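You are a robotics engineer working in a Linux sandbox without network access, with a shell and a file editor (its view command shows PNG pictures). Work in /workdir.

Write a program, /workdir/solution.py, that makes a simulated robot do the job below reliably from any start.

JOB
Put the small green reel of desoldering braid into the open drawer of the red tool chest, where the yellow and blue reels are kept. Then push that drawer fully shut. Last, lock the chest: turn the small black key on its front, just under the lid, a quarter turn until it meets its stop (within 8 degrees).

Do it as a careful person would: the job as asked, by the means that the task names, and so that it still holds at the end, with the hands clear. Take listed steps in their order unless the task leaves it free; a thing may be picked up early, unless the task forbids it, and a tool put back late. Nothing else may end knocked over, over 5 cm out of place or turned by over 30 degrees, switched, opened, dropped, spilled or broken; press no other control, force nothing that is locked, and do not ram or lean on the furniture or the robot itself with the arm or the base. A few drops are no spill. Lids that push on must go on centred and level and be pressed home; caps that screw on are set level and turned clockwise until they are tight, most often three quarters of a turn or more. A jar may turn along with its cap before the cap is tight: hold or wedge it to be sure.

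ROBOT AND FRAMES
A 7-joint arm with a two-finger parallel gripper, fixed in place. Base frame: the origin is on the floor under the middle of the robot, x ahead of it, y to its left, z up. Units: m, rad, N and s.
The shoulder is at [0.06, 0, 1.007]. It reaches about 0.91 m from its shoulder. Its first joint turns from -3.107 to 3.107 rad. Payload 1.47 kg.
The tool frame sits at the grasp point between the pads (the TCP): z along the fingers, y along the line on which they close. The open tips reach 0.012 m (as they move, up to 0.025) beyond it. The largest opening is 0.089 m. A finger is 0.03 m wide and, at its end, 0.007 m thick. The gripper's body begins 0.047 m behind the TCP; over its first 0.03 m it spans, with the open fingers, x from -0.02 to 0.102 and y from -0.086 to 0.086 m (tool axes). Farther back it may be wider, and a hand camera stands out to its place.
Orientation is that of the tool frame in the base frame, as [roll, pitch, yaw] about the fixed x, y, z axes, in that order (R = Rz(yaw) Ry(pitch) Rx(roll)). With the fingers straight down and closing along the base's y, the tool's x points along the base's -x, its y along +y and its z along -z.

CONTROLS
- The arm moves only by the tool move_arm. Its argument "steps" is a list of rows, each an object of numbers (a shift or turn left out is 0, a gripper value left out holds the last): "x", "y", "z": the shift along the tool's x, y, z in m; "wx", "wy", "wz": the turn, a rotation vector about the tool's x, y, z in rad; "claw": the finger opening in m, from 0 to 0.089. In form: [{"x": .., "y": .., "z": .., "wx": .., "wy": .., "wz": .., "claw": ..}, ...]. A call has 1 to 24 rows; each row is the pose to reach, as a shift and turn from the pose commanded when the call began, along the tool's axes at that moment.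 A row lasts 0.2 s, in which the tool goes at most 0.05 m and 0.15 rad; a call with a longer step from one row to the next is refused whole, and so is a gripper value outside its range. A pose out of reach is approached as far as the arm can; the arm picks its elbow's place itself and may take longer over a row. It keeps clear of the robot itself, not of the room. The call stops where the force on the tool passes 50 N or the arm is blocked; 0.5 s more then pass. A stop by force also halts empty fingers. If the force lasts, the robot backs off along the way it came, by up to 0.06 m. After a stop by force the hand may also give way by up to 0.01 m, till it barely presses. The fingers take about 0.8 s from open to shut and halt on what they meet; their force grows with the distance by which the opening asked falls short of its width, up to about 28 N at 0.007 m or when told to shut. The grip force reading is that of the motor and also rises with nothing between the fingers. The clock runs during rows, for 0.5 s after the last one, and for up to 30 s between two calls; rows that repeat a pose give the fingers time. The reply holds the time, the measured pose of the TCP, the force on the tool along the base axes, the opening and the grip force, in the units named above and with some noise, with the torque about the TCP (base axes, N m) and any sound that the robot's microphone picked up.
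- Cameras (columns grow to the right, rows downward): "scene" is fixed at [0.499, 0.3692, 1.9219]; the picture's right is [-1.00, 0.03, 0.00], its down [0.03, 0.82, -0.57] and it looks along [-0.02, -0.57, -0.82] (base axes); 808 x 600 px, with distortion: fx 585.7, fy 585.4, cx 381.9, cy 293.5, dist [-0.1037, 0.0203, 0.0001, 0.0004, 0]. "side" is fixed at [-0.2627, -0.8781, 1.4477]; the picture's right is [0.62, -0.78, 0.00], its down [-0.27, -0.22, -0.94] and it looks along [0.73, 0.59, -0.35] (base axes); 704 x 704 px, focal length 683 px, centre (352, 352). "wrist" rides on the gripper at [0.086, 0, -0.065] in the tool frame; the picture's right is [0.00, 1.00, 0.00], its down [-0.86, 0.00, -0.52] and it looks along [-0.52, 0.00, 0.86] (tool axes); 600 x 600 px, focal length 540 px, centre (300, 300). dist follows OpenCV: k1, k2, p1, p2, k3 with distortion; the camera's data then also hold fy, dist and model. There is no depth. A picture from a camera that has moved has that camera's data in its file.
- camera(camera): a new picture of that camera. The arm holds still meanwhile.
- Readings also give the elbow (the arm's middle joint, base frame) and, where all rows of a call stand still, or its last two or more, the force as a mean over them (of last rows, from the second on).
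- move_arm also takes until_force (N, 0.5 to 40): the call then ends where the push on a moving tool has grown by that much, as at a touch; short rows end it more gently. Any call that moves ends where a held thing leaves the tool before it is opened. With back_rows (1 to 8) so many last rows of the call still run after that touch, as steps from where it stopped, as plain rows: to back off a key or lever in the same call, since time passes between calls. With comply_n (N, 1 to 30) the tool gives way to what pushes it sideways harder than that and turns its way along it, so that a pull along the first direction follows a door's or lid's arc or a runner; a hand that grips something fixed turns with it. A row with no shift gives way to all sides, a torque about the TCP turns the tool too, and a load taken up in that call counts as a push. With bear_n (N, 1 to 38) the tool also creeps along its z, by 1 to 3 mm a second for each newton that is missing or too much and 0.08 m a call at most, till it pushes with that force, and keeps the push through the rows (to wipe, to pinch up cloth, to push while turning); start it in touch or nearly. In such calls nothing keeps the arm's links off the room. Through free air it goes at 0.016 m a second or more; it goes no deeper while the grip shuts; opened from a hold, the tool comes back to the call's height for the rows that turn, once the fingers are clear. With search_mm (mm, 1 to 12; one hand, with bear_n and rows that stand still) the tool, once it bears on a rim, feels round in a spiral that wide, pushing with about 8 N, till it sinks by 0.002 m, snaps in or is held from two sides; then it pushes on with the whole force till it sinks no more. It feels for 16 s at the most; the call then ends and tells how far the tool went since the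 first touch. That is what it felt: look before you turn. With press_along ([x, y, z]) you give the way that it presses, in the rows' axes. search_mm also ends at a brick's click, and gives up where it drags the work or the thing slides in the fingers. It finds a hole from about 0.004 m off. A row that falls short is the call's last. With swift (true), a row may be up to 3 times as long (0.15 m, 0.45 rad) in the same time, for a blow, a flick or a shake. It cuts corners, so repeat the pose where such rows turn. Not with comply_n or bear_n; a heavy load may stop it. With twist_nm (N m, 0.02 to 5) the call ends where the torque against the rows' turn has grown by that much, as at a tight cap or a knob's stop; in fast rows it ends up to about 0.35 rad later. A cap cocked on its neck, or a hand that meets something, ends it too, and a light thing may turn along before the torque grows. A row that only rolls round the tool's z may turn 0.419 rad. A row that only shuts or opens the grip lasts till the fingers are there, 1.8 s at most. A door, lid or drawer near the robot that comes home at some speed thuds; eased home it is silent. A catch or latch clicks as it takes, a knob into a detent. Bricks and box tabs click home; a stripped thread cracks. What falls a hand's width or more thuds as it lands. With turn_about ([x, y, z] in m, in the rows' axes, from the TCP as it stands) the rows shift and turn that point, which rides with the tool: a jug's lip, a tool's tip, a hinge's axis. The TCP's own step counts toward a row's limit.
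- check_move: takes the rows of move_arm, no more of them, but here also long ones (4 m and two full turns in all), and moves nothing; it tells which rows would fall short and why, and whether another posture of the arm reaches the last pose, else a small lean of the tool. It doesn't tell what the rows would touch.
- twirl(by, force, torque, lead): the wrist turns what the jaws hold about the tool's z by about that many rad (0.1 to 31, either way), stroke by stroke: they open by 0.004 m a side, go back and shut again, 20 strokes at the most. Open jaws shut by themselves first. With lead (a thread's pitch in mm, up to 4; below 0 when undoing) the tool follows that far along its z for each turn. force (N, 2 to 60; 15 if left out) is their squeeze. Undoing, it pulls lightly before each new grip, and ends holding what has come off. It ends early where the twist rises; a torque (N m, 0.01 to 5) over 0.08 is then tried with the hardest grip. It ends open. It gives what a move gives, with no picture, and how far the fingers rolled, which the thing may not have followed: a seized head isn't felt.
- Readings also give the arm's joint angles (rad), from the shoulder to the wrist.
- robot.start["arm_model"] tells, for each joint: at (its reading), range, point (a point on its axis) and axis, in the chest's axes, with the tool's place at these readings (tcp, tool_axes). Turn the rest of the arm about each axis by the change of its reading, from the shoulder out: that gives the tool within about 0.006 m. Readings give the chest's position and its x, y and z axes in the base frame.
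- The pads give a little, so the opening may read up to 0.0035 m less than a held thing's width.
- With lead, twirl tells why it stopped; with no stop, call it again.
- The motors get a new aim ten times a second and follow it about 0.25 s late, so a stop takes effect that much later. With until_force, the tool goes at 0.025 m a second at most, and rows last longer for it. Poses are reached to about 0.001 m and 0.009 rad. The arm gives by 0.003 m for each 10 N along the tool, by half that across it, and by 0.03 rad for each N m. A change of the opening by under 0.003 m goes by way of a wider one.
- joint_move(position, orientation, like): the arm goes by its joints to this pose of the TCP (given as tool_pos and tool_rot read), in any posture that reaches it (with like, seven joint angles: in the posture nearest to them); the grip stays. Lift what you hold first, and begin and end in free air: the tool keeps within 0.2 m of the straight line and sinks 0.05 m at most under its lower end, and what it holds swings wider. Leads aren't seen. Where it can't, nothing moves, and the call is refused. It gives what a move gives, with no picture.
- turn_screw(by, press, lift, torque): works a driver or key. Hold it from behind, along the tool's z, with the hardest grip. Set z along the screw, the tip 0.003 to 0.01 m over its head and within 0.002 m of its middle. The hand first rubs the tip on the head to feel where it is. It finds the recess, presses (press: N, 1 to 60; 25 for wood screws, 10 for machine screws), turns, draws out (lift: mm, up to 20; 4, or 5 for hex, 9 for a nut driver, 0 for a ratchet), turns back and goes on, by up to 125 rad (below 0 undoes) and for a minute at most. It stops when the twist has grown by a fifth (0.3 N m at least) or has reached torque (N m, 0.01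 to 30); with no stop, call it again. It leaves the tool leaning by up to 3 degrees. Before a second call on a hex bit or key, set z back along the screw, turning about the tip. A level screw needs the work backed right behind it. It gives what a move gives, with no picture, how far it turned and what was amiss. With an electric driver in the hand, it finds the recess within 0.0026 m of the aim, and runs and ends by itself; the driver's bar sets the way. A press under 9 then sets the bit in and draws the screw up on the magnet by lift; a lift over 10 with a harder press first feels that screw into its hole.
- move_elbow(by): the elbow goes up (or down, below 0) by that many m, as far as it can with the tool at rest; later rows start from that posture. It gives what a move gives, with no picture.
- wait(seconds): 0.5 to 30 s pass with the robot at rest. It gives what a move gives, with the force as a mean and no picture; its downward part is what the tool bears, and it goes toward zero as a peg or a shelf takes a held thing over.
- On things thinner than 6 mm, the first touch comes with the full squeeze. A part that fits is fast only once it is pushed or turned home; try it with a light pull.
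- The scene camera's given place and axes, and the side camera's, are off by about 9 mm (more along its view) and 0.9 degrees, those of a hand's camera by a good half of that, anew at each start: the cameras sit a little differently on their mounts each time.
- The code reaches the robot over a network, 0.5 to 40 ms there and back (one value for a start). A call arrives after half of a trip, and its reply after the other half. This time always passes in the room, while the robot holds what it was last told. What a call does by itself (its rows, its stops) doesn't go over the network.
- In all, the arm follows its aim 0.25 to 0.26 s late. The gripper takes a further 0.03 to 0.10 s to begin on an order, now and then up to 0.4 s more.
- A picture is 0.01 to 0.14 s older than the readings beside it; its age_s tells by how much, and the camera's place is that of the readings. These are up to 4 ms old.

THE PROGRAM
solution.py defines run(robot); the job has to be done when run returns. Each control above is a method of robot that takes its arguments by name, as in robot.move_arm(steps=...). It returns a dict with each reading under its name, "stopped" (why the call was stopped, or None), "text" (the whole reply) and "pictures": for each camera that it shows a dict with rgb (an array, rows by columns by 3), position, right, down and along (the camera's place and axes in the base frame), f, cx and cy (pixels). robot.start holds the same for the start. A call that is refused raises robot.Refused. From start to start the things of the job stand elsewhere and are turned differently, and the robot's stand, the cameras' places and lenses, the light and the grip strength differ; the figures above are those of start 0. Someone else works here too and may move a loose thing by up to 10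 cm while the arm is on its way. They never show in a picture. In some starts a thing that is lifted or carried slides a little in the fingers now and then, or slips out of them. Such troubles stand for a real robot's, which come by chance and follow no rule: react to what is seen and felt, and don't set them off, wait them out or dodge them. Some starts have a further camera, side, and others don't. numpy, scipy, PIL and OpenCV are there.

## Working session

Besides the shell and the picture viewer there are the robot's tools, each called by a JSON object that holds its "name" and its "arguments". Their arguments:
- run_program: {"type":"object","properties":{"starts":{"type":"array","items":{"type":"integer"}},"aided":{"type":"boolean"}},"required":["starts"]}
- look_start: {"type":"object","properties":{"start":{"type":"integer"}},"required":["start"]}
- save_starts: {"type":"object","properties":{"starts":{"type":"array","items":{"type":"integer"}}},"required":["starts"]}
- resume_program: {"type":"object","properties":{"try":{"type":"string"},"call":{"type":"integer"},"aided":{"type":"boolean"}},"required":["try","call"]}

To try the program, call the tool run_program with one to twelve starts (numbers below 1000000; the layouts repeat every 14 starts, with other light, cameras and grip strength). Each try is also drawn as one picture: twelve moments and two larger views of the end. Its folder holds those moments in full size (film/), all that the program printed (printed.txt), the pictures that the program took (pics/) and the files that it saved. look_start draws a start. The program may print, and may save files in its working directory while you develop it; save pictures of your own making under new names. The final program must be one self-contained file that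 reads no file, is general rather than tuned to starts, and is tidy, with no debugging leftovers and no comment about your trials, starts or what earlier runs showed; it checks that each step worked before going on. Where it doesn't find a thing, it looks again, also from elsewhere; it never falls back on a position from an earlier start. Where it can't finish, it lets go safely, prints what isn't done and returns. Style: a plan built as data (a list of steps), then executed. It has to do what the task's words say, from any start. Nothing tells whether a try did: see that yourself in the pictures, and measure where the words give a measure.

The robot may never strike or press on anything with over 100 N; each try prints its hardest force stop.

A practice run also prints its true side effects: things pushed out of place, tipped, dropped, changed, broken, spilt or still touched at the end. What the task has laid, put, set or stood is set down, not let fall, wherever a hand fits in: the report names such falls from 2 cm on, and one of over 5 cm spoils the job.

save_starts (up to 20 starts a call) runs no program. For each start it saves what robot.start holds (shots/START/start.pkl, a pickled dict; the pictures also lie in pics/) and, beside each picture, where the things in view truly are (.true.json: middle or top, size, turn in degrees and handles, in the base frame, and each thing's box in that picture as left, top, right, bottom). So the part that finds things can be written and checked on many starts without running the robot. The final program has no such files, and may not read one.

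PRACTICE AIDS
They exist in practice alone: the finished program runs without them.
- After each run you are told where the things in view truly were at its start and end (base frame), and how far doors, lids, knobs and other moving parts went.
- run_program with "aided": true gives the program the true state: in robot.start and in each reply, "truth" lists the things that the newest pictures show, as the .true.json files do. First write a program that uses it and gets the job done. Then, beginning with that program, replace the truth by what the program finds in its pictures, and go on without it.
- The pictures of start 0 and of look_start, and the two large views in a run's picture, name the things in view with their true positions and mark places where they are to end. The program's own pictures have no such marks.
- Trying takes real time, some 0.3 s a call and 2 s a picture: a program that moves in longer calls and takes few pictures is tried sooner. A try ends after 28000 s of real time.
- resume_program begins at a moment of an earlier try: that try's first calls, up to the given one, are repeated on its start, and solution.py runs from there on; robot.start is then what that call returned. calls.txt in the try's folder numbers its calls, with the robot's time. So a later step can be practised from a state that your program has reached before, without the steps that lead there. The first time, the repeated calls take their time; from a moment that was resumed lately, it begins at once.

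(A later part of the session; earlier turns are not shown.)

View /workdir/v/a.png

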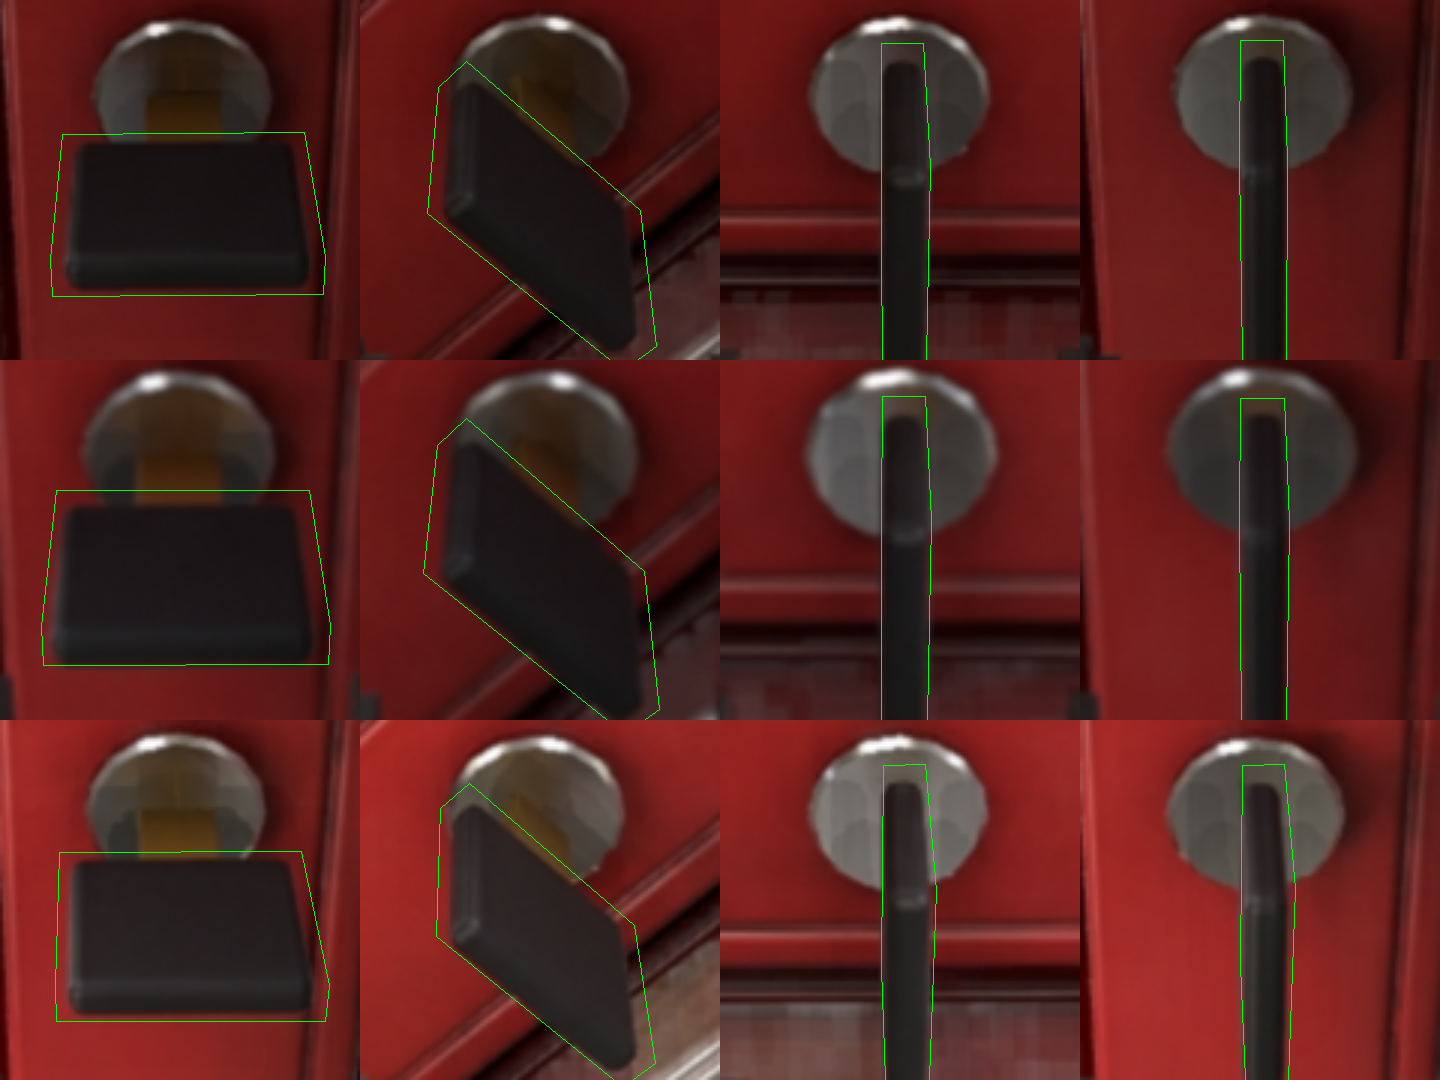

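```bash
cd /workdir && wc -l src/*.py && cat src/1_head.py
```

```text
  212 src/1_head.py
  303 src/2_vision.py
   90 src/3_hand.py
  467 src/4_job.py
   32 src/9_debug.py
   42 src/9_force.py
   14 src/9_force_key.py
 1160 total
"""Put the green braid reel into the open drawer of the red tool chest, shut it and lock it.

The fixed cameras tell roughly where the chest and the reel are. The hand camera, whose mount
is calibrated on the chest, tells exactly. Every contact is made slowly and ended by force.
"""
import copy
import itertools
from collections import Counter, namedtuple

import cv2
import numpy as np
from scipy.optimize import least_squares
from scipy.spatial import cKDTree
from scipy.spatial.transform import Rotation
from scipy.stats import siegelslopes

UP = np.array([0.0, 0.0, 1.0])
BENCH_HEIGHT = 0.90  # a first guess; the hand camera measures it

# The chest in its own frame, from the middle of the lock: u inward, v to the left, w up.
# Boxes are (lowest corner, highest corner).
BODY = ((0.0, -0.387, -0.331), (0.290, 0.207, 0.069))
PULLS = ((-0.019, -0.370, -0.310), (0.0, 0.190, -0.028))
LID_LIP = ((-0.012, -0.140, 0.018), (0.0, -0.040, 0.030))
KEY = ((-0.037, -0.003, -0.013), (0.0, 0.003, 0.013))
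KEY_BOW = ((-0.036, -0.002, -0.012), (-0.014, 0.002, 0.012))
COLLAR_RADIUS, COLLAR_U = 0.0095, -0.003
DRAWER_V, DRAWER_WALL = (-0.0805, 0.1805), 0.0085
DRAWER_UNDERSIDE, DRAWER_FLOOR, DRAWER_RIM = -0.128, -0.117, -0.080
# With the drawer shut: the face of its pull, its red rim and the inside of its front.
PULL_U, RIM_U, INSIDE_U = -0.018, 0.0055, 0.0165
PULL_W = -0.088

REEL_RADIUS, REEL_HEIGHT = 0.023, 0.011
REEL_COLOUR_RADIUS = 0.0219  # of the patch that it shows, whose rim is in shade

# The hand, in the tool frame.
CAMERA_PLACE = np.array([0.086, 0.0, -0.065])
CAMERA_AXIS = np.array([-0.517, 0.0, 0.856])
FINGER_HALF_WIDTH = 0.015
WIDE_OPEN, AROUND_REEL, OFF_REEL, AROUND_KEY = 0.089, 0.060, 0.054, 0.022
ON_REEL, ON_KEY = (0.040, 0.050), (0.001, 0.008)  # openings that mean a good hold
HOVER_HEIGHT, HOVER_BACK = 0.016, 0.035  # the way off a reel: up, then back along the fingers
OFF_KEY_U = -0.085  # where the TCP stands to look at the key
SHOULDER, REACH = np.array([0.06, 0.0, 1.007]), 0.97

Pose = namedtuple("Pose", "position axes")
Reel = namedtuple("Reel", "centre direction distance misfit")


class Setback(Exception):
    """A step did not work out."""


def require(condition, reason):
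    if not condition:
        raise Setback(reason)


# ---------------------------------------------------------------- geometry

def unit(vectors):
    return vectors / np.linalg.norm(vectors, axis=-1, keepdims=True)


def heading(yaw):
    return np.array([np.cos(yaw), np.sin(yaw), 0.0])


def bearing(point):
    """Yaw of the line from the shoulder to a point."""
    return np.arctan2(point[1] - SHOULDER[1], point[0] - SHOULDER[0])


def turned(rotvec):
    return Rotation.from_rotvec(rotvec).as_matrix()


def turn_between(axes, other):
    """Rotation vector from one orientation to another, along the first one's axes."""
    return Rotation.from_matrix(axes.T @ other).as_rotvec()


def facing(yaw, tilt, roll=0.0):
    """Tool axes with the fingers raised from straight down toward yaw and the camera on top.

    yaw is in rad; tilt and roll (about the fingers) are in degrees.
    """
    sin, cos = np.sin(np.radians(tilt)), np.cos(np.radians(tilt))
    z = sin * heading(yaw) - cos * UP
    x = cos * heading(yaw) + sin * UP
    return np.column_stack([x, np.cross(z, x), z]) @ turned([0, 0, np.radians(roll)])


def shifted(pose, shift):
    return Pose(pose.position + shift, pose.axes)


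def drawn_back(pose, distance):
    return shifted(pose, -distance * pose.axes[:, 2])


def between(start, end, step, turn):
    """Poses on the straight way from start (left out) to end, at most step and turn apart."""
    shift, rotvec = end.position - start.position, turn_between(start.axes, end.axes)
    count = int(np.ceil(max(np.linalg.norm(shift) / step, np.linalg.norm(rotvec) / turn, 1)))
    return [Pose(start.position + part * shift, start.axes @ turned(part * rotvec))
            for part in np.arange(1, count + 1) / count]


def box_corners(box):
    return np.array(list(itertools.product(*zip(*box))))


def tip_reach(opening):
    """How far the finger tips stand beyond the TCP."""
    return np.interp(opening, [0, 0.03, 0.046, 0.06, 0.075, 0.089],
                     [0.0244, 0.0250, 0.0235, 0.0213, 0.0174, 0.0123])


def hand_shape(opening):
    """The hand and wrist as spheres in the tool frame: rows of x, y, z, radius."""
    tip, inner = tip_reach(opening), opening / 2
    spheres = [(*CAMERA_PLACE, 0.022), (0.06, 0, -0.10, 0.012), (-0.045, 0, -0.122, 0.03)]
    spheres += [(0, 0, z, 0.05) for z in (-0.16, -0.20, -0.24, -0.27)]
    for side in (-1, 1):
        spheres += [(0, side * (inner + 0.026), tip - 0.068, 0.018),
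                    (0, side * 0.03, -0.072, 0.027), (0, side * 0.02, -0.11, 0.036)]
        for back, x in itertools.product(np.arange(6) * 0.01, (-1, 0, 1)):
            outer = inner + 0.007 + 0.42 * back
            spheres.append((x * FINGER_HALF_WIDTH, side * outer, tip - back, 0))
    return np.array(spheres)


def reel_in_grip():
    """Where the reel's foot belongs, in the tool frame: at the fingers' lower corners."""
    return np.array([-FINGER_HALF_WIDTH, 0, tip_reach(2 * REEL_RADIUS)])


def grip_pose(foot, yaw, tilt):
    """The tilted pose that holds a reel lying with the middle of its underside at foot."""
    axes = facing(yaw, tilt)
    centring = 0.0002 * (tilt - 45) * heading(yaw)  # leaves as much pad before the reel as behind
    return Pose(foot + centring - axes @ reel_in_grip(), axes)


def camera_pose(target, distance, axes):
    """The pose from which the hand camera looks straight at a target."""
    return Pose(target - axes @ (CAMERA_PLACE + distance * CAMERA_AXIS), axes)


class Chest:
    """Where the tool chest stands and how far its drawer is open."""

    def __init__(self, origin, yaw, opening=0.0):
        self.origin, self.yaw, self.opening = np.array(origin), yaw, opening

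    @property
    def axes(self):
        return turned([0, 0, self.yaw])

    @property
    def bench(self):
        return self.origin[2] + BODY[0][2]

    @property
    def floor(self):
        return self.origin[2] + DRAWER_FLOOR

    def point(self, u, v, w):
        return self.origin + np.stack(np.broadcast_arrays(u, v, w), -1) @ self.axes.T

    def local(self, points):
        return (points - self.origin) @ self.axes

    def over_drawer(self, points):
        u, v, _ = self.local(points).T
        return (u > -self.opening) & (u < 0.1) & (v > DRAWER_V[0]) & (v < DRAWER_V[1])

    def in_drawer(self, point):
        return self.over_drawer(point) and point[2] > self.floor

    def solids(self):
        """Boxes that the hand keeps off: the chest, and the drawer's walls and underside."""
        right, left = DRAWER_V
        low = (-self.opening, right - DRAWER_WALL, DRAWER_UNDERSIDE)
        high = (0.0, left + DRAWER_WALL, DRAWER_RIM)
        return np.array([
            BODY, PULLS, LID_LIP, KEY,
            ((PULL_U - self.opening, *low[1:]), (INSIDE_U - self.opening, *high[1:])),
            (low, (0.0, right, DRAWER_RIM)),
            ((low[0], left, low[2]), high),
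            (low, (*high[:2], DRAWER_UNDERSIDE))])

    def gap(self, points):
        """How far points are from the chest."""
        points = self.local(points)
        return np.min([np.linalg.norm(points - np.clip(points, low, high), axis=-1)
                       for low, high in self.solids()], axis=0)

    def clearance(self, poses, opening):
        """For each pose, the gap between the hand and the chest."""
        shape = hand_shape(opening)
        centres = np.array([pose.position + shape[:, :3] @ pose.axes.T for pose in poses])
        return (self.gap(centres) - shape[:, 3]).min(axis=1)

    def hides(self, point, pose):
        """Whether the chest stands between a point and the hand camera."""
        eye = pose.position + pose.axes @ CAMERA_PLACE
        return self.gap(np.linspace(eye, point, 40)[:-6]).min() < 0.015
```

```bash
cd /workdir && cat src/2_vision.py
```

```text
# ---------------------------------------------------------------- vision

class View:
    """A picture with its camera. Pixel coordinates are those of the array."""

    def __init__(self, picture):
        self.rgb = cv2.GaussianBlur(picture["rgb"].astype(np.float32), (0, 0), 0.7)
        self.given_position = np.array(picture["position"], float)
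        self.given_axes = Rotation.from_matrix(np.column_stack(
            [picture["right"], picture["down"], picture["along"]])).as_matrix()
        self.position, self.axes = self.given_position, self.given_axes
        self.f = picture["f"]
        self.lens = np.array([[self.f, 0, picture["cx"] - 0.5],
                              [0, picture.get("fy", self.f), picture["cy"] - 0.5], [0, 0, 1]])
        self.dist = np.array(picture.get("dist", np.zeros(5)), float)

    def mounted(self, error):
        """The same view with the camera shifted and turned along its own axes."""
        view = copy.copy(self)
        view.position = self.given_position + self.given_axes @ error[:3]
        view.axes = self.given_axes @ turned(error[3:])
        return view

    def rays(self, pixels):
        flat = cv2.undistortPoints(np.array(pixels, float).reshape(-1, 1, 2), self.lens, self.dist)
        return unit(np.insert(flat[:, 0], 2, 1, axis=1)) @ self.axes.T

    def project(self, points):
        seen = (points - self.position) @ self.axes
        x, y = np.moveaxis(seen[..., :2] / np.maximum(seen[..., 2:], 1e-3), -1, 0)
        k1, k2, p1, p2, k3 = self.dist
        r2 = x * x + y * y
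        radial = 1 + r2 * (k1 + r2 * (k2 + r2 * k3))
        bent = np.stack([x * radial + 2 * p1 * x * y + p2 * (r2 + 2 * x * x),
                         y * radial + 2 * p2 * x * y + p1 * (r2 + 2 * y * y)], -1)
        return bent * np.diag(self.lens)[:2] + self.lens[:2, 2]

    def colours_at(self, points):
        """The colours that a grid of points in space shows; black outside the picture."""
        pixels = np.clip(self.project(points), -9, 9999).astype(np.float32)
        return cv2.remap(self.rgb, pixels, None, cv2.INTER_LINEAR)

    def at_height(self, rays, height):
        """Where rays meet a level plane."""
        return self.position + rays * (height - self.position[2]) / np.minimum(rays[..., 2:], -1e-3)


def excess(rgb, colour):
    """By how much the channels of a colour exceed the others."""
    own = {"red": [0], "green": [1], "blue": [2], "yellow": [0, 1]}[colour]
    others = [channel for channel in range(3) if channel not in own]
    return rgb[..., own].min(-1) - rgb[..., others].max(-1)


def purity(rgb, colour):
    return excess(rgb, colour) / (rgb.max(-1) + 20)


def colour_mask(rgb, colour):
    least = {"red": 0.27, "green": 0.11, "blue": 0.25, "yellow": 0.45}[colour]
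    return (purity(rgb, colour) > least).astype(np.uint8)


def chest_evidence(view):
    """Rays through and around the largest red patch: (place, rays, which are red), or None."""
    mask = colour_mask(view.rgb, "red")
    joined = cv2.morphologyEx(mask, cv2.MORPH_CLOSE, np.ones((9, 9)))
    count, labels, stats, _ = cv2.connectedComponentsWithStats(joined)
    if count < 2 or stats[1:, cv2.CC_STAT_AREA].max() < 0.015 * mask.size:
        return None
    patch = 1 + stats[1:, cv2.CC_STAT_AREA].argmax()
    rows, columns = np.mgrid[2:mask.shape[0]:8, 2:mask.shape[1]:8].reshape(2, -1)
    red = (labels[rows, columns] == patch) & (mask[rows, columns] > 0)
    return view.position, view.rays(np.column_stack([columns, rows])), red


def outline_score(chest, evidence):
    """How well the chest's box covers the red patches and nothing else; 1 at best."""
    low, high = np.array(BODY)
    scores = []
    for position, rays, red in evidence:
        eye, along = chest.local(position), (rays @ chest.axes + 1e-9).T
        first, second = (low - eye)[:, None] / along, (high - eye)[:, None] / along
        enter, leave = np.minimum(first, second).max(0), np.maximum(first, second).min(0)
        hit = (enter < leave) & (enter > 0)
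        u, _, w = eye[:, None] + enter * along
        on_drawers = (u < low[0] + 1e-4) & (w < PULLS[1][2])
        wrong = np.where(on_drawers, 0.15, 0.7)[hit & ~red].sum()
        scores.append((np.sum(hit & red) - wrong) / red.sum())
    return np.mean(scores)


def fit_chest(views):
    """The chest's rough place from its red outline in some views, or None."""
    evidence = [found for found in map(chest_evidence, views) if found]
    if not evidence:
        return None
    middle = np.mean(BODY, axis=0) * [1, 1, 0]

    def chest_at(x, y, yaw):
        return Chest([x, y, BENCH_HEIGHT - BODY[0][2]] - turned([0, 0, yaw]) @ middle, yaw)

    def climb(guess, steps):
        best = outline_score(chest_at(*guess), evidence), guess
        for step in steps:
            moves = np.vstack([np.eye(3), -np.eye(3)]) * [step, step, 3 * step]
            while True:
                nearby = max(((outline_score(chest_at(*g), evidence), g) for g in best[1] + moves),
                             key=lambda scored: scored[0])
                if nearby[0] <= best[0]:
                    break
                best = nearby
        return best

    position, rays, red = evidence[0]
    ray = rays[red].mean(0)
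    centre = position + ray * (BENCH_HEIGHT + 0.3 - position[2]) / min(ray[2], -0.1)
    guesses = [np.array([*centre[:2], bearing(centre) + turn]) for turn in (-0.7, -0.2, 0.3, 0.8)]
    _, best = max((climb(guess, (0.06, 0.03, 0.015)) for guess in guesses),
                  key=lambda scored: scored[0])
    score, best = climb(best, (0.008, 0.004, 0.002))
    return chest_at(*best) if score > 0.6 else None


def find_lock(view, chest, window):
    """The ray to the middle of the lock's round collar, sought on the red front, or None."""
    cell = 0.0005
    span = np.arange(-window - 0.016, window + 0.016, cell)
    redness = purity(view.colours_at(chest.point(COLLAR_U, span, span[:, None])), "red")
    radius = np.hypot(*np.mgrid[-30:31, -30:31]) * cell
    disc, ring = radius < 0.8 * COLLAR_RADIUS, (radius > 1.2 * COLLAR_RADIUS) & (radius < 0.015)
    match = cv2.filter2D(redness, -1, ring / ring.sum() - disc / disc.sum())[32:-32, 32:-32]
    row, column = np.unravel_index(match.argmax(), match.shape)
    if match[row, column] < 0.25:
        return None

    circle = np.array([span[column + 32], span[row + 32], COLLAR_RADIUS])
    angles, radii = np.radians(np.arange(0, 360, 4))[:, None], np.arange(0.006, 0.014, 0.0001)
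    for _ in range(2):
        v, w = circle[0] + radii * np.cos(angles), circle[1] + radii * np.sin(angles)
        redness = purity(view.colours_at(chest.point(COLLAR_U, v, w)), "red")
        inside, outside = redness[:, :12].mean(1), redness[:, -12:].mean(1)
        clean = np.flatnonzero((outside - inside > 0.25) & (outside > 0.8 * np.median(outside)))
        if len(clean) < 40:
            return None
        edge = (redness > ((inside + outside) / 2)[:, None]).argmax(1)[clean]
        v, w = v[clean, edge], w[clean, edge]
        fit = least_squares(lambda c: np.hypot(v - c[0], w - c[1]) - c[2], circle,
                            loss="cauchy", f_scale=0.0002, x_scale=0.001)
        circle = fit.x
    if np.median(np.abs(fit.fun)) > 0.0005 or abs(circle[2] / COLLAR_RADIUS - 1) > 0.25:
        return None
    return unit(chest.point(COLLAR_U, *circle[:2]) - view.position)


def search_lock(view, chest):
    """As find_lock, for a chest whose place is known only roughly."""
    for depth in sorted(np.arange(-0.15, 0.16, 0.025), key=abs):
        ray = find_lock(view, Chest(chest.point(depth, 0, 0), chest.yaw), 0.12)
        if ray is not None:
            return ray
    return None


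def find_drawer_rim(view, chest):
    """Points on the thin red rim between the open drawer's dark inside and its pull, or None."""
    cell = 0.0005
    u, v = np.arange(-0.26, -0.03, cell), np.arange(DRAWER_V[0] + 0.01, DRAWER_V[1] - 0.01, 0.004)
    rgb = view.colours_at(chest.point(u[:, None], v, DRAWER_RIM))
    redness = cv2.GaussianBlur(purity(rgb, "red"), (1, 0), 0, sigmaY=2)
    ridge = redness - np.maximum(np.roll(redness, 16, 0), np.roll(redness, -16, 0))
    peak, columns = ridge.argmax(0), np.arange(len(v))
    found = ridge[peak, columns] > 0.15
    if found.sum() < len(v) / 3:
        return None
    near = np.abs(np.arange(len(u))[:, None] - peak) < 10
    weight = np.clip(ridge - 0.5 * ridge.max(0), 0, None) * near + 1e-12
    u, v = (u @ weight / weight.sum(0))[found], v[found]
    on_line = np.abs(np.polyval(tuple(siegelslopes(u, v)), v) - u) < 0.0015
    if on_line.sum() < len(columns) / 3:
        return None
    return chest.point(u[on_line], v[on_line], DRAWER_RIM)


def coloured_outlines(view, colour):
    """Outlines of the patches of a colour, each cut where its colour has half faded."""
    mask = cv2.morphologyEx(colour_mask(view.rgb, colour), cv2.MORPH_CLOSE, np.ones((3, 3)))
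    strength = excess(view.rgb, colour)
    count, labels, stats, _ = cv2.connectedComponentsWithStats(mask)
    for label in range(1, count):
        if stats[label, cv2.CC_STAT_AREA] < 20:
            continue
        patch = labels == label
        around = cv2.dilate(patch.astype(np.uint8), np.ones((5, 5))) > 0
        rows, columns = np.nonzero(around & (strength > 0.4 * np.median(strength[patch])))
        if len(rows) >= 20:
            yield cv2.convexHull(np.column_stack([columns, rows]))[:, 0]


def find_reels(view, colour, chest):
    """Patches of a colour read as reels lying in the drawer or on the bench, best fit first.

    distance is what the patch's size implies; misfit is 0 for a whole reel lying flat there.
    """
    reels = []
    for outline in coloured_outlines(view, colour):
        rays = view.rays(outline)
        axis = unit(rays.min(0) + rays.max(0))
        across = np.linalg.svd(axis[None])[2][1:]
        flat = view.f * (rays @ across.T) / (rays @ axis)[:, None]
        moments = cv2.moments(flat.astype(np.float32))
        area = moments["m00"]
        if area < 12 or axis[2] > -0.15:
            continue
        offset = np.array([moments["m10"], moments["m01"]]) / area
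        direction = unit(axis + offset @ across / view.f)
        spread = [[moments["mu20"], moments["mu11"]], [moments["mu11"], moments["mu02"]]]
        minor, major = 2 * np.sqrt(np.linalg.eigvalsh(spread) / area)
        distance = REEL_COLOUR_RADIUS * view.f / (major + 0.2)

        centre = view.at_height(direction, chest.floor + REEL_HEIGHT / 2)
        if view.position[2] < centre[2] or not chest.over_drawer(centre):
            centre = view.at_height(direction, chest.bench + REEL_HEIGHT / 2)
        steep = -direction[2]
        flattening = min(1, steep + 0.17 * np.sqrt(1 - steep ** 2))
        misfit = (abs(np.log(distance / np.linalg.norm(centre - view.position)))
                  + abs(minor / major - flattening) + 3 * abs(1 - area / (np.pi * minor * major)))
        reels.append(Reel(centre, direction, distance, misfit))
    return sorted(reels, key=lambda reel: reel.misfit)


def key_angle(views, chest):
    """How far the key's flat black bow is turned clockwise from upright, in degrees."""
    blacks = [(view.rgb.max(-1) < 70) & (purity(view.rgb, "red") < 0.15) for view in views]

    def agreement(view, black, angle):
        corners = box_corners(KEY_BOW) @ turned([np.radians(angle), 0, 0]).T
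        outline = cv2.convexHull(np.int32(view.project(chest.point(*corners.T)) * 16))
        bow = cv2.fillConvexPoly(np.zeros(black.shape, np.uint8), outline, 1, shift=4)
        around = cv2.dilate(bow, np.ones((9, 9))) > bow
        return black[bow > 0].mean() - black[around].mean() if bow.any() else 0.0

    return max(range(-44, 136, 2), key=lambda angle: sum(
        agreement(view, black, angle) for view, black in zip(views, blacks)))


def clutter_around(view, centre):
    """Points near a reel where something other than the plain surface shows."""
    x, y = np.mgrid[-0.07:0.07:0.001, -0.07:0.07:0.001]
    points = centre + np.stack([x, y, 0 * x], -1)
    rgb, beside = view.colours_at(points), np.hypot(x, y) > REEL_RADIUS + 0.004
    plain = np.median(rgb[beside], axis=0)
    odd = beside & (np.abs(rgb - plain).max(-1) > 25 + 0.2 * plain.max())
    return points[cv2.morphologyEx(odd.astype(np.uint8), cv2.MORPH_OPEN, np.ones((5, 5))) > 0]


def drawer_contents(view, chest):
    """Points on the yellow and blue reels that the drawer shows."""
    rows, columns = np.nonzero(colour_mask(view.rgb, "yellow") | colour_mask(view.rgb, "blue"))
    if not len(rows):
        return np.zeros((0, 3))
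    rays = view.rays(np.column_stack([columns, rows])[::7])
    points = view.at_height(rays, chest.floor + REEL_HEIGHT / 2)
    return points[chest.over_drawer(points)]


class Calibration:
    """Finds how the hand camera really sits, from landmarks seen in several poses.

    The first landmark is the lock; the others are reels lying in the drawer.
    """

    def __init__(self, lock):
        self.mount, self.landmarks, self.sightings = np.zeros(6), [lock], []

    def see_lock(self, view, ray):
        self.sightings.append((view, 0, view.project(view.position + ray)))

    def see_reel(self, view, reel):
        gaps = np.linalg.norm(np.array(self.landmarks) - reel.centre, axis=1)
        index = gaps.argmin()
        if gaps[index] > REEL_RADIUS:
            index = len(self.landmarks)
            self.landmarks.append(reel.centre)
        self.sightings.append((view, index, view.project(reel.centre)))

    def solve(self):
        """Updates the mount and the landmarks; returns the typical error left, in pixels."""
        def errors(values):
            mount, points = values[:6], values[6:].reshape(-1, 3)
            seen = [view.mounted(mount).project(points[index]) - pixel
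                    for view, index, pixel in self.sightings]
            depth = points[1:, 2] - points[0, 2] - DRAWER_FLOOR - REEL_HEIGHT / 2
            height = points[0, 2] + BODY[0][2] - BENCH_HEIGHT
            return np.concatenate([np.ravel(seen) / 0.5, depth / 0.001, [height / 0.02],
                                   mount[:3] / 0.004, mount[3:] / 0.008])

        fit = least_squares(errors, np.concatenate([self.mount, *self.landmarks]),
                            loss="soft_l1", f_scale=2, x_scale=0.005)
        self.mount, self.landmarks = fit.x[:6], list(fit.x[6:].reshape(-1, 3))
        return 0.5 * np.median(np.abs(fit.fun[:2 * len(self.sightings)]))
```

```bash
cd /workdir && cat src/3_hand.py
```

```text
# ---------------------------------------------------------------- the hand

class Hand:
    """The robot's controls in terms of poses in the base frame."""

    MOST_ROWS, SETTLING_ROWS = 24, 2

    def __init__(self, robot):
        self.robot, self.reading = robot, robot.start

    @property
    def pose(self):
        return Pose(np.array(self.reading["tool_pos"]),
                    Rotation.from_euler("xyz", self.reading["tool_rot"]).as_matrix())

    @property
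    def opening(self):
        return self.reading["grip_width"]

    def holds(self, widths):
        return widths[0] < self.opening < widths[1] and self.reading["grasp_force"] > 8

    def is_at(self, pose):
        position, axes = self.pose
        return (np.linalg.norm(pose.position - position) < 0.008
                and np.linalg.norm(turn_between(axes, pose.axes)) < 0.04)

    def rows(self, poses):
        position, axes = self.pose
        return [dict(zip(("x", "y", "z", "wx", "wy", "wz"), map(float, np.concatenate(
            [axes.T @ (pose.position - position), turn_between(axes, pose.axes)]))))
            for pose in poses]

    def reaches(self, route):
        return "would fall short" not in self.robot.check_move(steps=self.rows(route))

    def stretches(self, route, step, turn):
        """The way through the poses of a route, cut into lists of poses that fill a call each."""
        poses = [pose for start, end in zip([self.pose, *route], route)
                 for pose in between(start, end, step, turn)]
        room = self.MOST_ROWS - self.SETTLING_ROWS
        return [poses[first:first + room] for first in range(0, len(poses), room)]

    def go(self, poses, **limits):
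        """One call. Returns why it was stopped, or None."""
        rows = self.rows(poses + poses[-1:] * self.SETTLING_ROWS)
        self.reading = self.robot.move_arm(steps=rows, **limits)
        return self.reading["stopped"]

    def follow(self, route, step=0.04, turn=0.13, **limits):
        """Goes through the poses of a route. Returns why it did not get to the end, or None."""
        for poses in self.stretches(route, step, turn):
            stopped = self.go(poses, **limits)
            if stopped or not self.is_at(poses[-1]):
                return stopped or "the arm fell short"
        return None

    def move(self, *route, **pace):
        """A move through free air."""
        stopped = self.follow(route, **pace)
        require(not stopped, stopped)

    def feel(self, goal, force, step):
        """A guarded move toward a goal. Tells whether it ended at a touch."""
        way = unit(goal.position - self.pose.position)
        for poses in self.stretches([goal], step, turn=0.13):
            stopped = self.go(poses, until_force=force)
            require(not stopped or "force" in stopped, stopped)
            # A call's limit counts only what has built up within that call.
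            if stopped or -way @ self.reading["wrist_force"] > force:
                return True
            require(self.is_at(poses[-1]), "the arm fell short")
        return False

    def grip(self, opening):
        self.reading = self.robot.move_arm(steps=[{"claw": opening}])

    def roll_to(self, axes):
        """Rolls about the fingers toward some axes, the way round that suits the last joint."""
        now = self.pose
        x = now.axes.T @ axes[:, 0]
        joint = self.reading["joint angles"][-1]
        roll = (np.arctan2(x[1], x[0]) + joint + np.pi) % (2 * np.pi) - np.pi - joint
        self.move(*[Pose(now.position, now.axes @ turned([0, 0, roll * part]))
                    for part in (1 / 3, 2 / 3, 1)])

    def picture(self, camera):
        return View(self.robot.camera(camera=camera)["pictures"][camera])
```

```bash
cd /workdir && cat src/4_job.py
```

```text
# ---------------------------------------------------------------- the job

class Job:
    """The steps of the job and what they have learnt. A step that fails raises Setback."""

    def __init__(self, robot):
        self.hand = Hand(robot)
        self.fixed_views = {name: View(picture) for name, picture in robot.start["pictures"].items()
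                            if name != "wrist"}
        self.chest_sought = False
        self.calibration = self.chest = None
        self.contents = None  # points on the drawer's other reels
        self.reel = None      # where the green reel was last known to be
        self.clutter = None   # points of what lies around it
        self.tilt = None      # of the fingers that hold it
        self.spot = None      # the pose that sets it down in the drawer

    # -- getting about

    def calibrated(self, view):
        return view.mounted(self.calibration.mount) if self.calibration else view

    def look(self):
        return self.calibrated(self.hand.picture("wrist"))

    def route_to(self, goal):
        """The shortest of a few routes that keeps the hand off the chest and is in reach."""
        chest, start = self.chest, self.hand.pose
        now, then = chest.clearance([start, goal], self.hand.opening)
        if then < 0.004:
            return None
        margin = min(0.015, now - 0.001, then - 0.001)

        def detours(pose):
            u, _, w = chest.local(pose.position)
            raised = shifted(pose, max(0.0, -w) * UP)
            back = min(0.0, -chest.opening - 0.07 - u) * heading(chest.yaw)
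            return [[], [raised], [shifted(pose, back)], [shifted(raised, back)]]

        def length(route):
            positions = [pose.position for pose in [start] + route]
            return np.linalg.norm(np.diff(positions, axis=0), axis=1).sum() + 0.001 * len(route)

        def is_clear(route):
            poses = [pose for a, b in zip([start] + route, route)
                     for pose in between(a, b, 0.01, 0.1)]
            return chest.clearance(poses, self.hand.opening).min() >= margin

        routes = sorted((leave + arrive + [goal] for leave in detours(start)
                         for arrive in detours(goal)), key=length)
        clear = itertools.islice(filter(is_clear, routes), 3)
        return next(filter(self.hand.reaches, clear), None)

    def travel(self, *goals):
        """Goes to the first of the goals that has a route. Tells whether one had."""
        route = next(filter(None, map(self.route_to, goals)), None)
        if route:
            self.hand.move(*route)
        return bool(route)

    def chest_pose(self, u, v, w, tilt, roll=0.0):
        return Pose(self.chest.point(u, v, w), facing(self.chest.yaw, tilt, roll))

    # -- the chest

    def look_around(self):
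        """New pictures from the fixed cameras, and from the hand ahead and to both sides."""
        hand, views = self.hand, []
        for yaw in (-0.8, 0.0, 0.8):
            lookout = Pose(SHOULDER + 0.36 * heading(yaw) + 0.39 * UP, facing(yaw, 68))
            if not views:
                hand.roll_to(lookout.axes)
            if not hand.follow([lookout]):
                views.append(hand.picture("wrist"))
        return [hand.picture(name) for name in self.fixed_views] + views

    def find_chest(self):
        """Places the chest roughly: by the scene camera at first, and then by looking around."""
        again, self.chest_sought = self.chest_sought, True
        self.chest = self.calibration = None
        self.chest = fit_chest(self.look_around() if again else [self.fixed_views["scene"]])
        require(self.chest, "no red chest in sight")
        self.hand.roll_to(facing(self.chest.yaw, 0))

    def read_chest(self, view, window):
        """Adds a view's landmarks to the calibration and moves the chest to suit."""
        chest, calibration, view = self.chest, self.calibration, self.calibrated(view)
        ray = find_lock(view, chest, window)
        if ray is None:
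            return False
        calibration.see_lock(view, ray)
        for colour in ("yellow", "blue") if chest.opening else ():
            for reel in find_reels(view, colour, chest):
                if reel.misfit < 0.2 and chest.over_drawer(reel.centre):
                    calibration.see_reel(view, reel)
        require(calibration.solve() < 1.5, "the views of the chest do not agree")
        chest.origin = calibration.landmarks[0] - COLLAR_U * heading(chest.yaw)
        return True

    def read_drawer(self, views):
        """Takes the chest's yaw and the drawer's opening from the drawer's rim."""
        chest = self.chest
        rims = [find_drawer_rim(self.calibrated(view), chest) for view in views]
        rims = [chest.local(rim) for rim in rims if rim is not None]
        require(rims, "no open drawer in sight")
        slope, at_lock = np.median([np.polyfit(rim[:, 1], rim[:, 0], 1) for rim in rims], axis=0)
        chest.yaw -= np.arctan(slope)
        chest.opening = RIM_U - at_lock / np.hypot(1, slope)

    def measure_chest(self):
        """Measures the lock and the drawer from several poses, which calibrates the camera."""
        chest = self.chest
        chest.opening = 0.2  # until it is measured, keep clear of a drawer that is far out
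        for u, v in ((-0.2, 0.03), (-0.28, -0.07), (-0.24, 0.13)):
            if self.travel(self.chest_pose(u, v, 0.16, 45), self.chest_pose(u + 0.04, v, 0.18, 35)):
                views = [self.look()]
                ray = search_lock(views[0], chest)
                if ray is not None:
                    break
        else:
            raise Setback("the lock is not in sight")
        chest.origin = views[0].at_height(ray, chest.origin[2])
        self.calibration = Calibration(chest.origin)
        self.read_drawer(views)
        sighted = self.read_chest(views[0], 0.02)
        for stand in ((-0.15, 0.02, 0.06, 60, 0), (-0.15, 0.06, 0.10, 45, -55),
                      (-0.15, -0.02, 0.10, 45, 55), (-0.13, 0.02, 0.11, 35, 0)):
            if self.travel(self.chest_pose(*stand)):
                views.append(self.look())
                sighted += self.read_chest(views[-1], 0.02)
        require(sighted >= 3, "the lock was seen too seldom")
        self.read_drawer(views)
        self.contents = drawer_contents(self.calibrated(views[-1]), chest)
        require(len(self.contents), "the open drawer holds no yellow or blue reels")
        print(f"lock at {chest.origin.round(4)}, chest turned {np.degrees(chest.yaw):.1f} degrees, "
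              f"drawer open {chest.opening:.4f} m")

    # -- finding the reel

    def green_reels(self, view, misfit):
        return [reel for reel in find_reels(view, "green", self.chest)
                if reel.misfit < misfit and np.linalg.norm(reel.centre - SHOULDER) < REACH
                and reel.distance < 4 * np.linalg.norm(reel.centre - view.position)]

    def reel_is_stowed(self):
        return self.chest.in_drawer(self.reel)

    def look_down_at(self, point):
        """A picture from well above a point, or None where the hand cannot get one."""
        chest = self.chest
        if chest.in_drawer(point):
            stands = [self.chest_pose(-0.14, 0.02, 0.06, tilt) for tilt in (38, 50)]
        else:
            stands = [camera_pose(point, distance, facing(yaw, tilt))
                      for distance in (0.3, 0.22) for yaw in (bearing(point), chest.yaw)
                      for tilt in (30, 45, 60, 80)]
            stands = [stand for stand in stands if not chest.hides(point, stand)]
        return self.look() if self.travel(*stands) else None

    def places_to_search(self):
        """Where the reel was last, then what the fixed cameras suggest, then the whole bench."""
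        chest, first_time = self.chest, self.reel is None
        if not first_time:
            yield self.reel
        for name, view in self.fixed_views.items():
            view = view if first_time else self.hand.picture(name)
            yield from (reel.centre for reel in self.green_reels(view, 0.6)[:2])
        yield chest.point(-chest.opening / 2, np.mean(DRAWER_V), DRAWER_FLOOR + REEL_HEIGHT / 2)
        for u, v in ((-0.17, -0.25), (-0.17, -0.45), (-0.17, -0.65), (0.05, -0.55), (-0.17, -0.85),
                     (-0.12, -0.05), (-0.12, 0.15)):
            yield chest.point(u, v, BODY[0][2] + REEL_HEIGHT / 2)

    def find_reel(self):
        """Looks at one place after another, following any green patch until it is in full view."""
        self.hand.grip(WIDE_OPEN)
        for place in self.places_to_search():
            for _ in range(3):
                view = self.look_down_at(place)
                reels = self.green_reels(view, 1.5) if view else []
                if not reels:
                    break
                centred = np.linalg.norm(reels[0].centre - place) < 0.06
                place = reels[0].centre
                if centred and reels[0].misfit < (0.6 if self.chest.in_drawer(place) else 0.3):
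                    self.reel, self.clutter = place, clutter_around(view, place)
                    print(f"green reel at {place.round(4)}")
                    return
                if centred:
                    break
        raise Setback("the green reel is nowhere in sight")

    # -- moving the reel

    def choose_grasp(self):
        """Yaw and tilt of the grasp that is well in reach and leaves the fingers most room."""
        chest, foot = self.chest, self.reel - REEL_HEIGHT / 2 * UP
        options = []
        for tilt, swing in itertools.product((30, 38, 46, 54, 60), range(-75, 76, 15)):
            yaw = bearing(foot) + np.radians(swing)
            grasp = grip_pose(foot, yaw, tilt)
            low = shifted(grasp, HOVER_HEIGHT * UP)
            high = drawn_back(low, HOVER_BACK)
            gap = chest.clearance([high, low, grasp], AROUND_REEL).min()
            ahead, aside, _ = ((self.clutter - foot) @ turned([0, 0, yaw])).T
            in_the_way = (np.abs(ahead - 0.005) < 0.02) & (np.abs(aside) < AROUND_REEL / 2 + 0.015)
            cost = abs(swing) + 3 * (tilt - 30) + in_the_way.sum() + 10000 * max(0, 0.015 - gap)
            if gap > 0.005:
                beyond = shifted(low, 0.015 * heading(bearing(foot)))
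                options.append((cost, yaw, tilt, [high, beyond, grasp]))
        for _, yaw, tilt, route in sorted(options, key=lambda option: option[0]):
            if self.hand.reaches(route):
                return yaw, tilt
        raise Setback("the reel lies where the hand cannot grasp it")

    def sight_reel_again(self, slack):
        """Measures the reel from close by; it must still lie where it was."""
        view = self.look()
        reels = self.green_reels(view, 0.4)
        require(reels, "the reel has gone from under the hand")
        reel, before = reels[0], self.reel
        by_size = view.position + reel.distance * reel.direction
        self.reel = by_size if by_size[2] > reel.centre[2] + 0.007 else reel.centre
        require(np.linalg.norm((self.reel - before)[:2]) < slack, "the reel has moved")

    def pick_reel(self):
        hand = self.hand
        yaw, self.tilt = self.choose_grasp()

        def above_reel(height):
            return grip_pose(self.reel + (height - REEL_HEIGHT / 2) * UP, yaw, self.tilt)

        def way_out():
            return above_reel(HOVER_HEIGHT), drawn_back(above_reel(HOVER_HEIGHT), HOVER_BACK)

        hand.grip(AROUND_REEL)
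        require(self.travel(way_out()[-1]), "there is no way to the reel")
        self.sight_reel_again(0.012)
        hand.move(above_reel(HOVER_HEIGHT), step=0.015)
        self.sight_reel_again(0.003)

        # The tips come forward as they shut, so they touch down first and then rise by as much.
        closing_drop = (reel_in_grip()[2] - tip_reach(AROUND_REEL)) * np.cos(np.radians(self.tilt))
        touched = hand.feel(above_reel(-closing_drop - 0.005), force=2.5, step=0.0012)
        height = hand.pose.position[2] + closing_drop - above_reel(0).position[2] if touched else 0
        require(height < 0.006, "a finger came down on something")
        hand.move(above_reel(height + 0.0006))
        hand.grip(0.0)
        require(hand.holds(ON_REEL), "the fingers missed the reel")
        self.carry(*way_out())

    def under_hand(self):
        """Where a reel would lie that came straight down from the fingers."""
        chest, (position, axes) = self.chest, self.hand.pose
        surface = chest.floor if chest.in_drawer(position) else chest.bench
        return np.append((position + axes @ reel_in_grip())[:2], surface + REEL_HEIGHT / 2)

    def carry(self, *route):
        """Moves with the reel in hand. If it slips out, notes where it will have landed."""
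        stopped = self.hand.follow(route)
        if not self.hand.holds(ON_REEL):
            self.reel = self.under_hand()
            raise Setback("the reel slipped out of the fingers")
        require(not stopped, stopped)

    def choose_spot(self):
        """The pose that sets the reel on the drawer's floor with most room all round."""
        chest = self.chest
        front = INSIDE_U - chest.opening
        places = np.mgrid[front + 0.03:-0.03:0.005,
                          DRAWER_V[0] + 0.04:DRAWER_V[1] - 0.04:0.005].reshape(2, -1).T
        require(len(places), "the drawer is not open far enough")
        feet = chest.point(*places.T, DRAWER_FLOOR)
        others = cKDTree(self.contents[:, :2])
        beside_reel = np.minimum(others.query(feet[:, :2])[0], places[:, 0] - front) - REEL_RADIUS
        fingers = hand_shape(OFF_REEL)
        fingers = fingers[fingers[:, 2] > 0, :3]
        best = (0.005, None)
        for swing in (0, -15, 15, -30, 30):
            poses = [grip_pose(foot, chest.yaw + np.radians(swing), self.tilt) for foot in feet]
            tips = np.array([pose.position + fingers @ pose.axes.T for pose in poses])
            gaps = [chest.clearance([shifted(pose, height * UP) for pose in poses], OFF_REEL)
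                    for height in (0, 0.025, 0.05)]
            room = np.min(gaps + [beside_reel, others.query(tips[..., :2])[0].min(1)], axis=0)
            best = max(best, (room.max() - abs(swing) * 1e-4, poses[room.argmax()]),
                       key=lambda scored: scored[0])
        require(best[1], "the drawer has no room for the reel as it is held")
        return best[1]

    def beside_drawer(self):
        """The pose that holds the reel just over the bench, to the right of the open drawer."""
        foot = self.chest.point(-0.14, DRAWER_V[0] - 0.125, BODY[0][2] + 0.04)
        return grip_pose(foot, self.chest.yaw, self.tilt)

    def carry_reel(self):
        """Carries the reel low over the bench, then up beside the drawer and over its wall."""
        self.spot = self.choose_spot()
        over_spot = shifted(self.spot, (DRAWER_RIM - DRAWER_FLOOR + 0.01) * UP)
        low = self.beside_drawer()
        high = Pose(np.append(low.position[:2], over_spot.position[2]), over_spot.axes)
        route = self.route_to(low)
        require(route, "there is no way to the drawer")
        self.carry(*route, high, over_spot)

    def set_reel_down(self):
        hand, spot = self.hand, self.spot
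        self.reel = self.under_hand()
        touched = (hand.feel(shifted(spot, HOVER_HEIGHT * UP), force=2.5, step=0.003)
                   or hand.feel(shifted(spot, -0.008 * UP), force=2.5, step=0.0012))
        require(hand.holds(ON_REEL), "the reel slipped out of the fingers")
        require(touched and hand.pose.position[2] < spot.position[2] + HOVER_HEIGHT,
                "the reel did not come down on the drawer's floor")
        hand.grip(OFF_REEL)
        hand.move(shifted(spot, 0.05 * UP), step=0.02)

    def check_reel_stowed(self):
        self.hand.grip(AROUND_REEL)
        view = self.look_down_at(self.reel)
        reels = self.green_reels(view, 0.6) if view else []
        require(reels and self.chest.in_drawer(reels[0].centre), "the reel is not in the drawer")
        print(f"reel lies at {reels[0].centre.round(4)}")

    # -- the drawer

    def shut_drawer(self):
        """Pushes on the drawer's pull with the shut finger tips and eases it home."""
        hand, chest = self.hand, self.chest
        corner = np.array([FINGER_HALF_WIDTH, 0, tip_reach(0)])

        def pushing(opening, rise=0.0):
            # The fingers level out as they near the chest, so that the camera stays behind them.
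            axes = facing(chest.yaw, np.interp(opening, [0.04, 0.15], [55, 38]))
            tip = chest.point(PULL_U - opening, np.mean(DRAWER_V), PULL_W + rise)
            return Pose(tip - axes @ corner, axes)

        hand.grip(0.0)
        ready = chest.opening + 0.015
        require(self.travel(pushing(ready, rise=0.05)), "there is no way to the drawer's front")
        hand.move(pushing(ready), step=0.02)
        for opening, force, step in ((0.04, 8, 0.005), (0.007, 8, 0.005), (-0.01, 6, 0.0008)):
            stuck = opening < ready and hand.feel(pushing(opening), force, step)
            if stuck:
                break
        left = PULL_U - chest.local(hand.pose.position + hand.pose.axes @ corner)[0]
        print(f"drawer stops {left:.4f} m from shut")
        chest.opening = max(left, 0.0)
        hand.move(pushing(chest.opening + 0.03))
        require(stuck and left < 0.004, "the drawer does not go fully home")
        chest.opening = 0.0

    # -- the key

    def face_key(self, u, roll):
        return self.chest_pose(u, 0, 0, 90, roll)

    def key_roll(self):
        return np.degrees(turn_between(self.face_key(0, 0).axes, self.hand.pose.axes)[2])

    def take_key(self):
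        """Sights the lock all through the turn, which centres the roll on it, and grips the key."""
        hand, chest = self.hand, self.chest
        hand.grip(AROUND_KEY)
        views, sighted = [], 0
        for roll in (90, 45, 0):
            require(self.travel(self.face_key(OFF_KEY_U, roll)), "there is no way to the key")
            views.append(self.look())
            sighted += self.read_chest(views[-1], 0.012)
        require(sighted >= 2, "the lock is not in sight")
        angle = key_angle([self.calibrated(view) for view in views], chest)
        angle = 0 if abs(angle) < 8 else min(angle, 90)
        print(f"lock at {chest.origin.round(4)}, key at {angle} degrees")
        hand.move(self.face_key(-0.07, angle))
        on_key = self.face_key(KEY_BOW[1][0] - tip_reach(0), angle)
        require(not hand.feel(on_key, force=3, step=0.003), "a finger met the key end on")
        hand.move(on_key)
        hand.grip(0.0)
        require(hand.holds(ON_KEY), "the fingers missed the key")

    def turn_key(self):
        """Turns clockwise, slowly at the end, until the key's stop twists back."""
        hand = self.hand
        u = self.chest.local(hand.pose.position)[0]
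        if self.key_roll() < 80:
            hand.follow([self.face_key(u, 82)], turn=0.06, twist_nm=0.3)
        stopped = hand.follow([self.face_key(u, 100)], turn=0.015, twist_nm=0.2)
        print(f"key turned to {self.key_roll():.1f} degrees")
        require(hand.holds(ON_KEY), "the key slipped out of the fingers")
        require(stopped and "torque" in stopped, "the key met no stop")
        require(self.key_roll() > 86, "the key sticks before its quarter turn")

    def release_key(self):
        self.hand.grip(AROUND_KEY)
        self.hand.move(self.face_key(OFF_KEY_U, self.key_roll()), step=0.02)
        angle = key_angle([self.look()], self.chest)
        print(f"key seen at {angle} degrees")
        require(abs(angle - 90) <= 8, "the key did not stay at its stop")

    def stand_clear(self):
        require(self.travel(self.chest_pose(-0.13, 0, 0.05, 70, 45), self.face_key(-0.11, 90)),
                "there is no way back")

    # -- after a setback

    def lay_reel_aside(self):
        """Lowers a reel that is still held, onto the bench beside the drawer if there is a way."""
        hand = self.hand
        hand.follow(self.route_to(self.beside_drawer()) or [])
        self.reel = self.under_hand()
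        if hand.holds(ON_REEL):
            try:
                hand.feel(shifted(hand.pose, -0.35 * UP), force=2.5, step=0.002)
            except Setback as setback:
                print(f"lay the reel aside: {setback}")
            hand.grip(OFF_REEL)

    def let_go(self):
        """Leaves the hand empty and a little way off whatever it was at."""
        hand = self.hand
        if self.chest is None:
            return
        if hand.holds(ON_REEL):
            self.lay_reel_aside()
        if np.linalg.norm(hand.pose.position - self.chest.origin) < 0.075:
            hand.grip(AROUND_KEY)
            hand.follow([self.face_key(OFF_KEY_U, self.key_roll())], step=0.02)
        elif hand.pose.position[2] < self.under_hand()[2] + 0.03:
            raised = shifted(hand.pose, HOVER_HEIGHT * UP)
            hand.follow([raised, drawn_back(raised, HOVER_BACK)], step=0.02)


# ---------------------------------------------------------------- the plan

# After a setback the plan goes on from the step's again_from, until the step has had its tries.
Step = namedtuple("Step", "name action again_from tries needless_if", defaults=[None])

PLAN = [
    Step("find the tool chest", Job.find_chest, Job.find_chest, 3),
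    Step("measure the chest", Job.measure_chest, Job.find_chest, 3),
    Step("find the green reel", Job.find_reel, Job.find_reel, 3),
    Step("pick up the reel", Job.pick_reel, Job.find_reel, 10, Job.reel_is_stowed),
    Step("carry the reel to the drawer", Job.carry_reel, Job.find_reel, 8, Job.reel_is_stowed),
    Step("set the reel down there", Job.set_reel_down, Job.find_reel, 5, Job.reel_is_stowed),
    Step("see that the reel lies in the drawer", Job.check_reel_stowed, Job.find_reel, 4),
    Step("push the drawer shut", Job.shut_drawer, Job.shut_drawer, 3),
    Step("take hold of the key", Job.take_key, Job.take_key, 3),
    Step("turn the key to its stop", Job.turn_key, Job.shut_drawer, 3),
    Step("let go of the key", Job.release_key, Job.take_key, 3),
    Step("stand clear", Job.stand_clear, Job.stand_clear, 2),
]


def run(robot):
    job, setbacks, index = Job(robot), Counter(), 0
    while index < len(PLAN):
        step = PLAN[index]
        try:
            if not (step.needless_if and step.needless_if(job)):
                step.action(job)
            index += 1
        except (Setback, robot.Refused) as setback:
            print(f"{step.name}: {setback}")
            job.let_go()
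            setbacks[step] += 1
            if setbacks[step] == step.tries:
                print("Not done:", "; ".join(left.name for left in PLAN[index:]))
                return
            index = [earlier.action for earlier in PLAN].index(step.again_from)
    print("Done: the reel is in the drawer, the drawer is shut and the chest is locked.")
```

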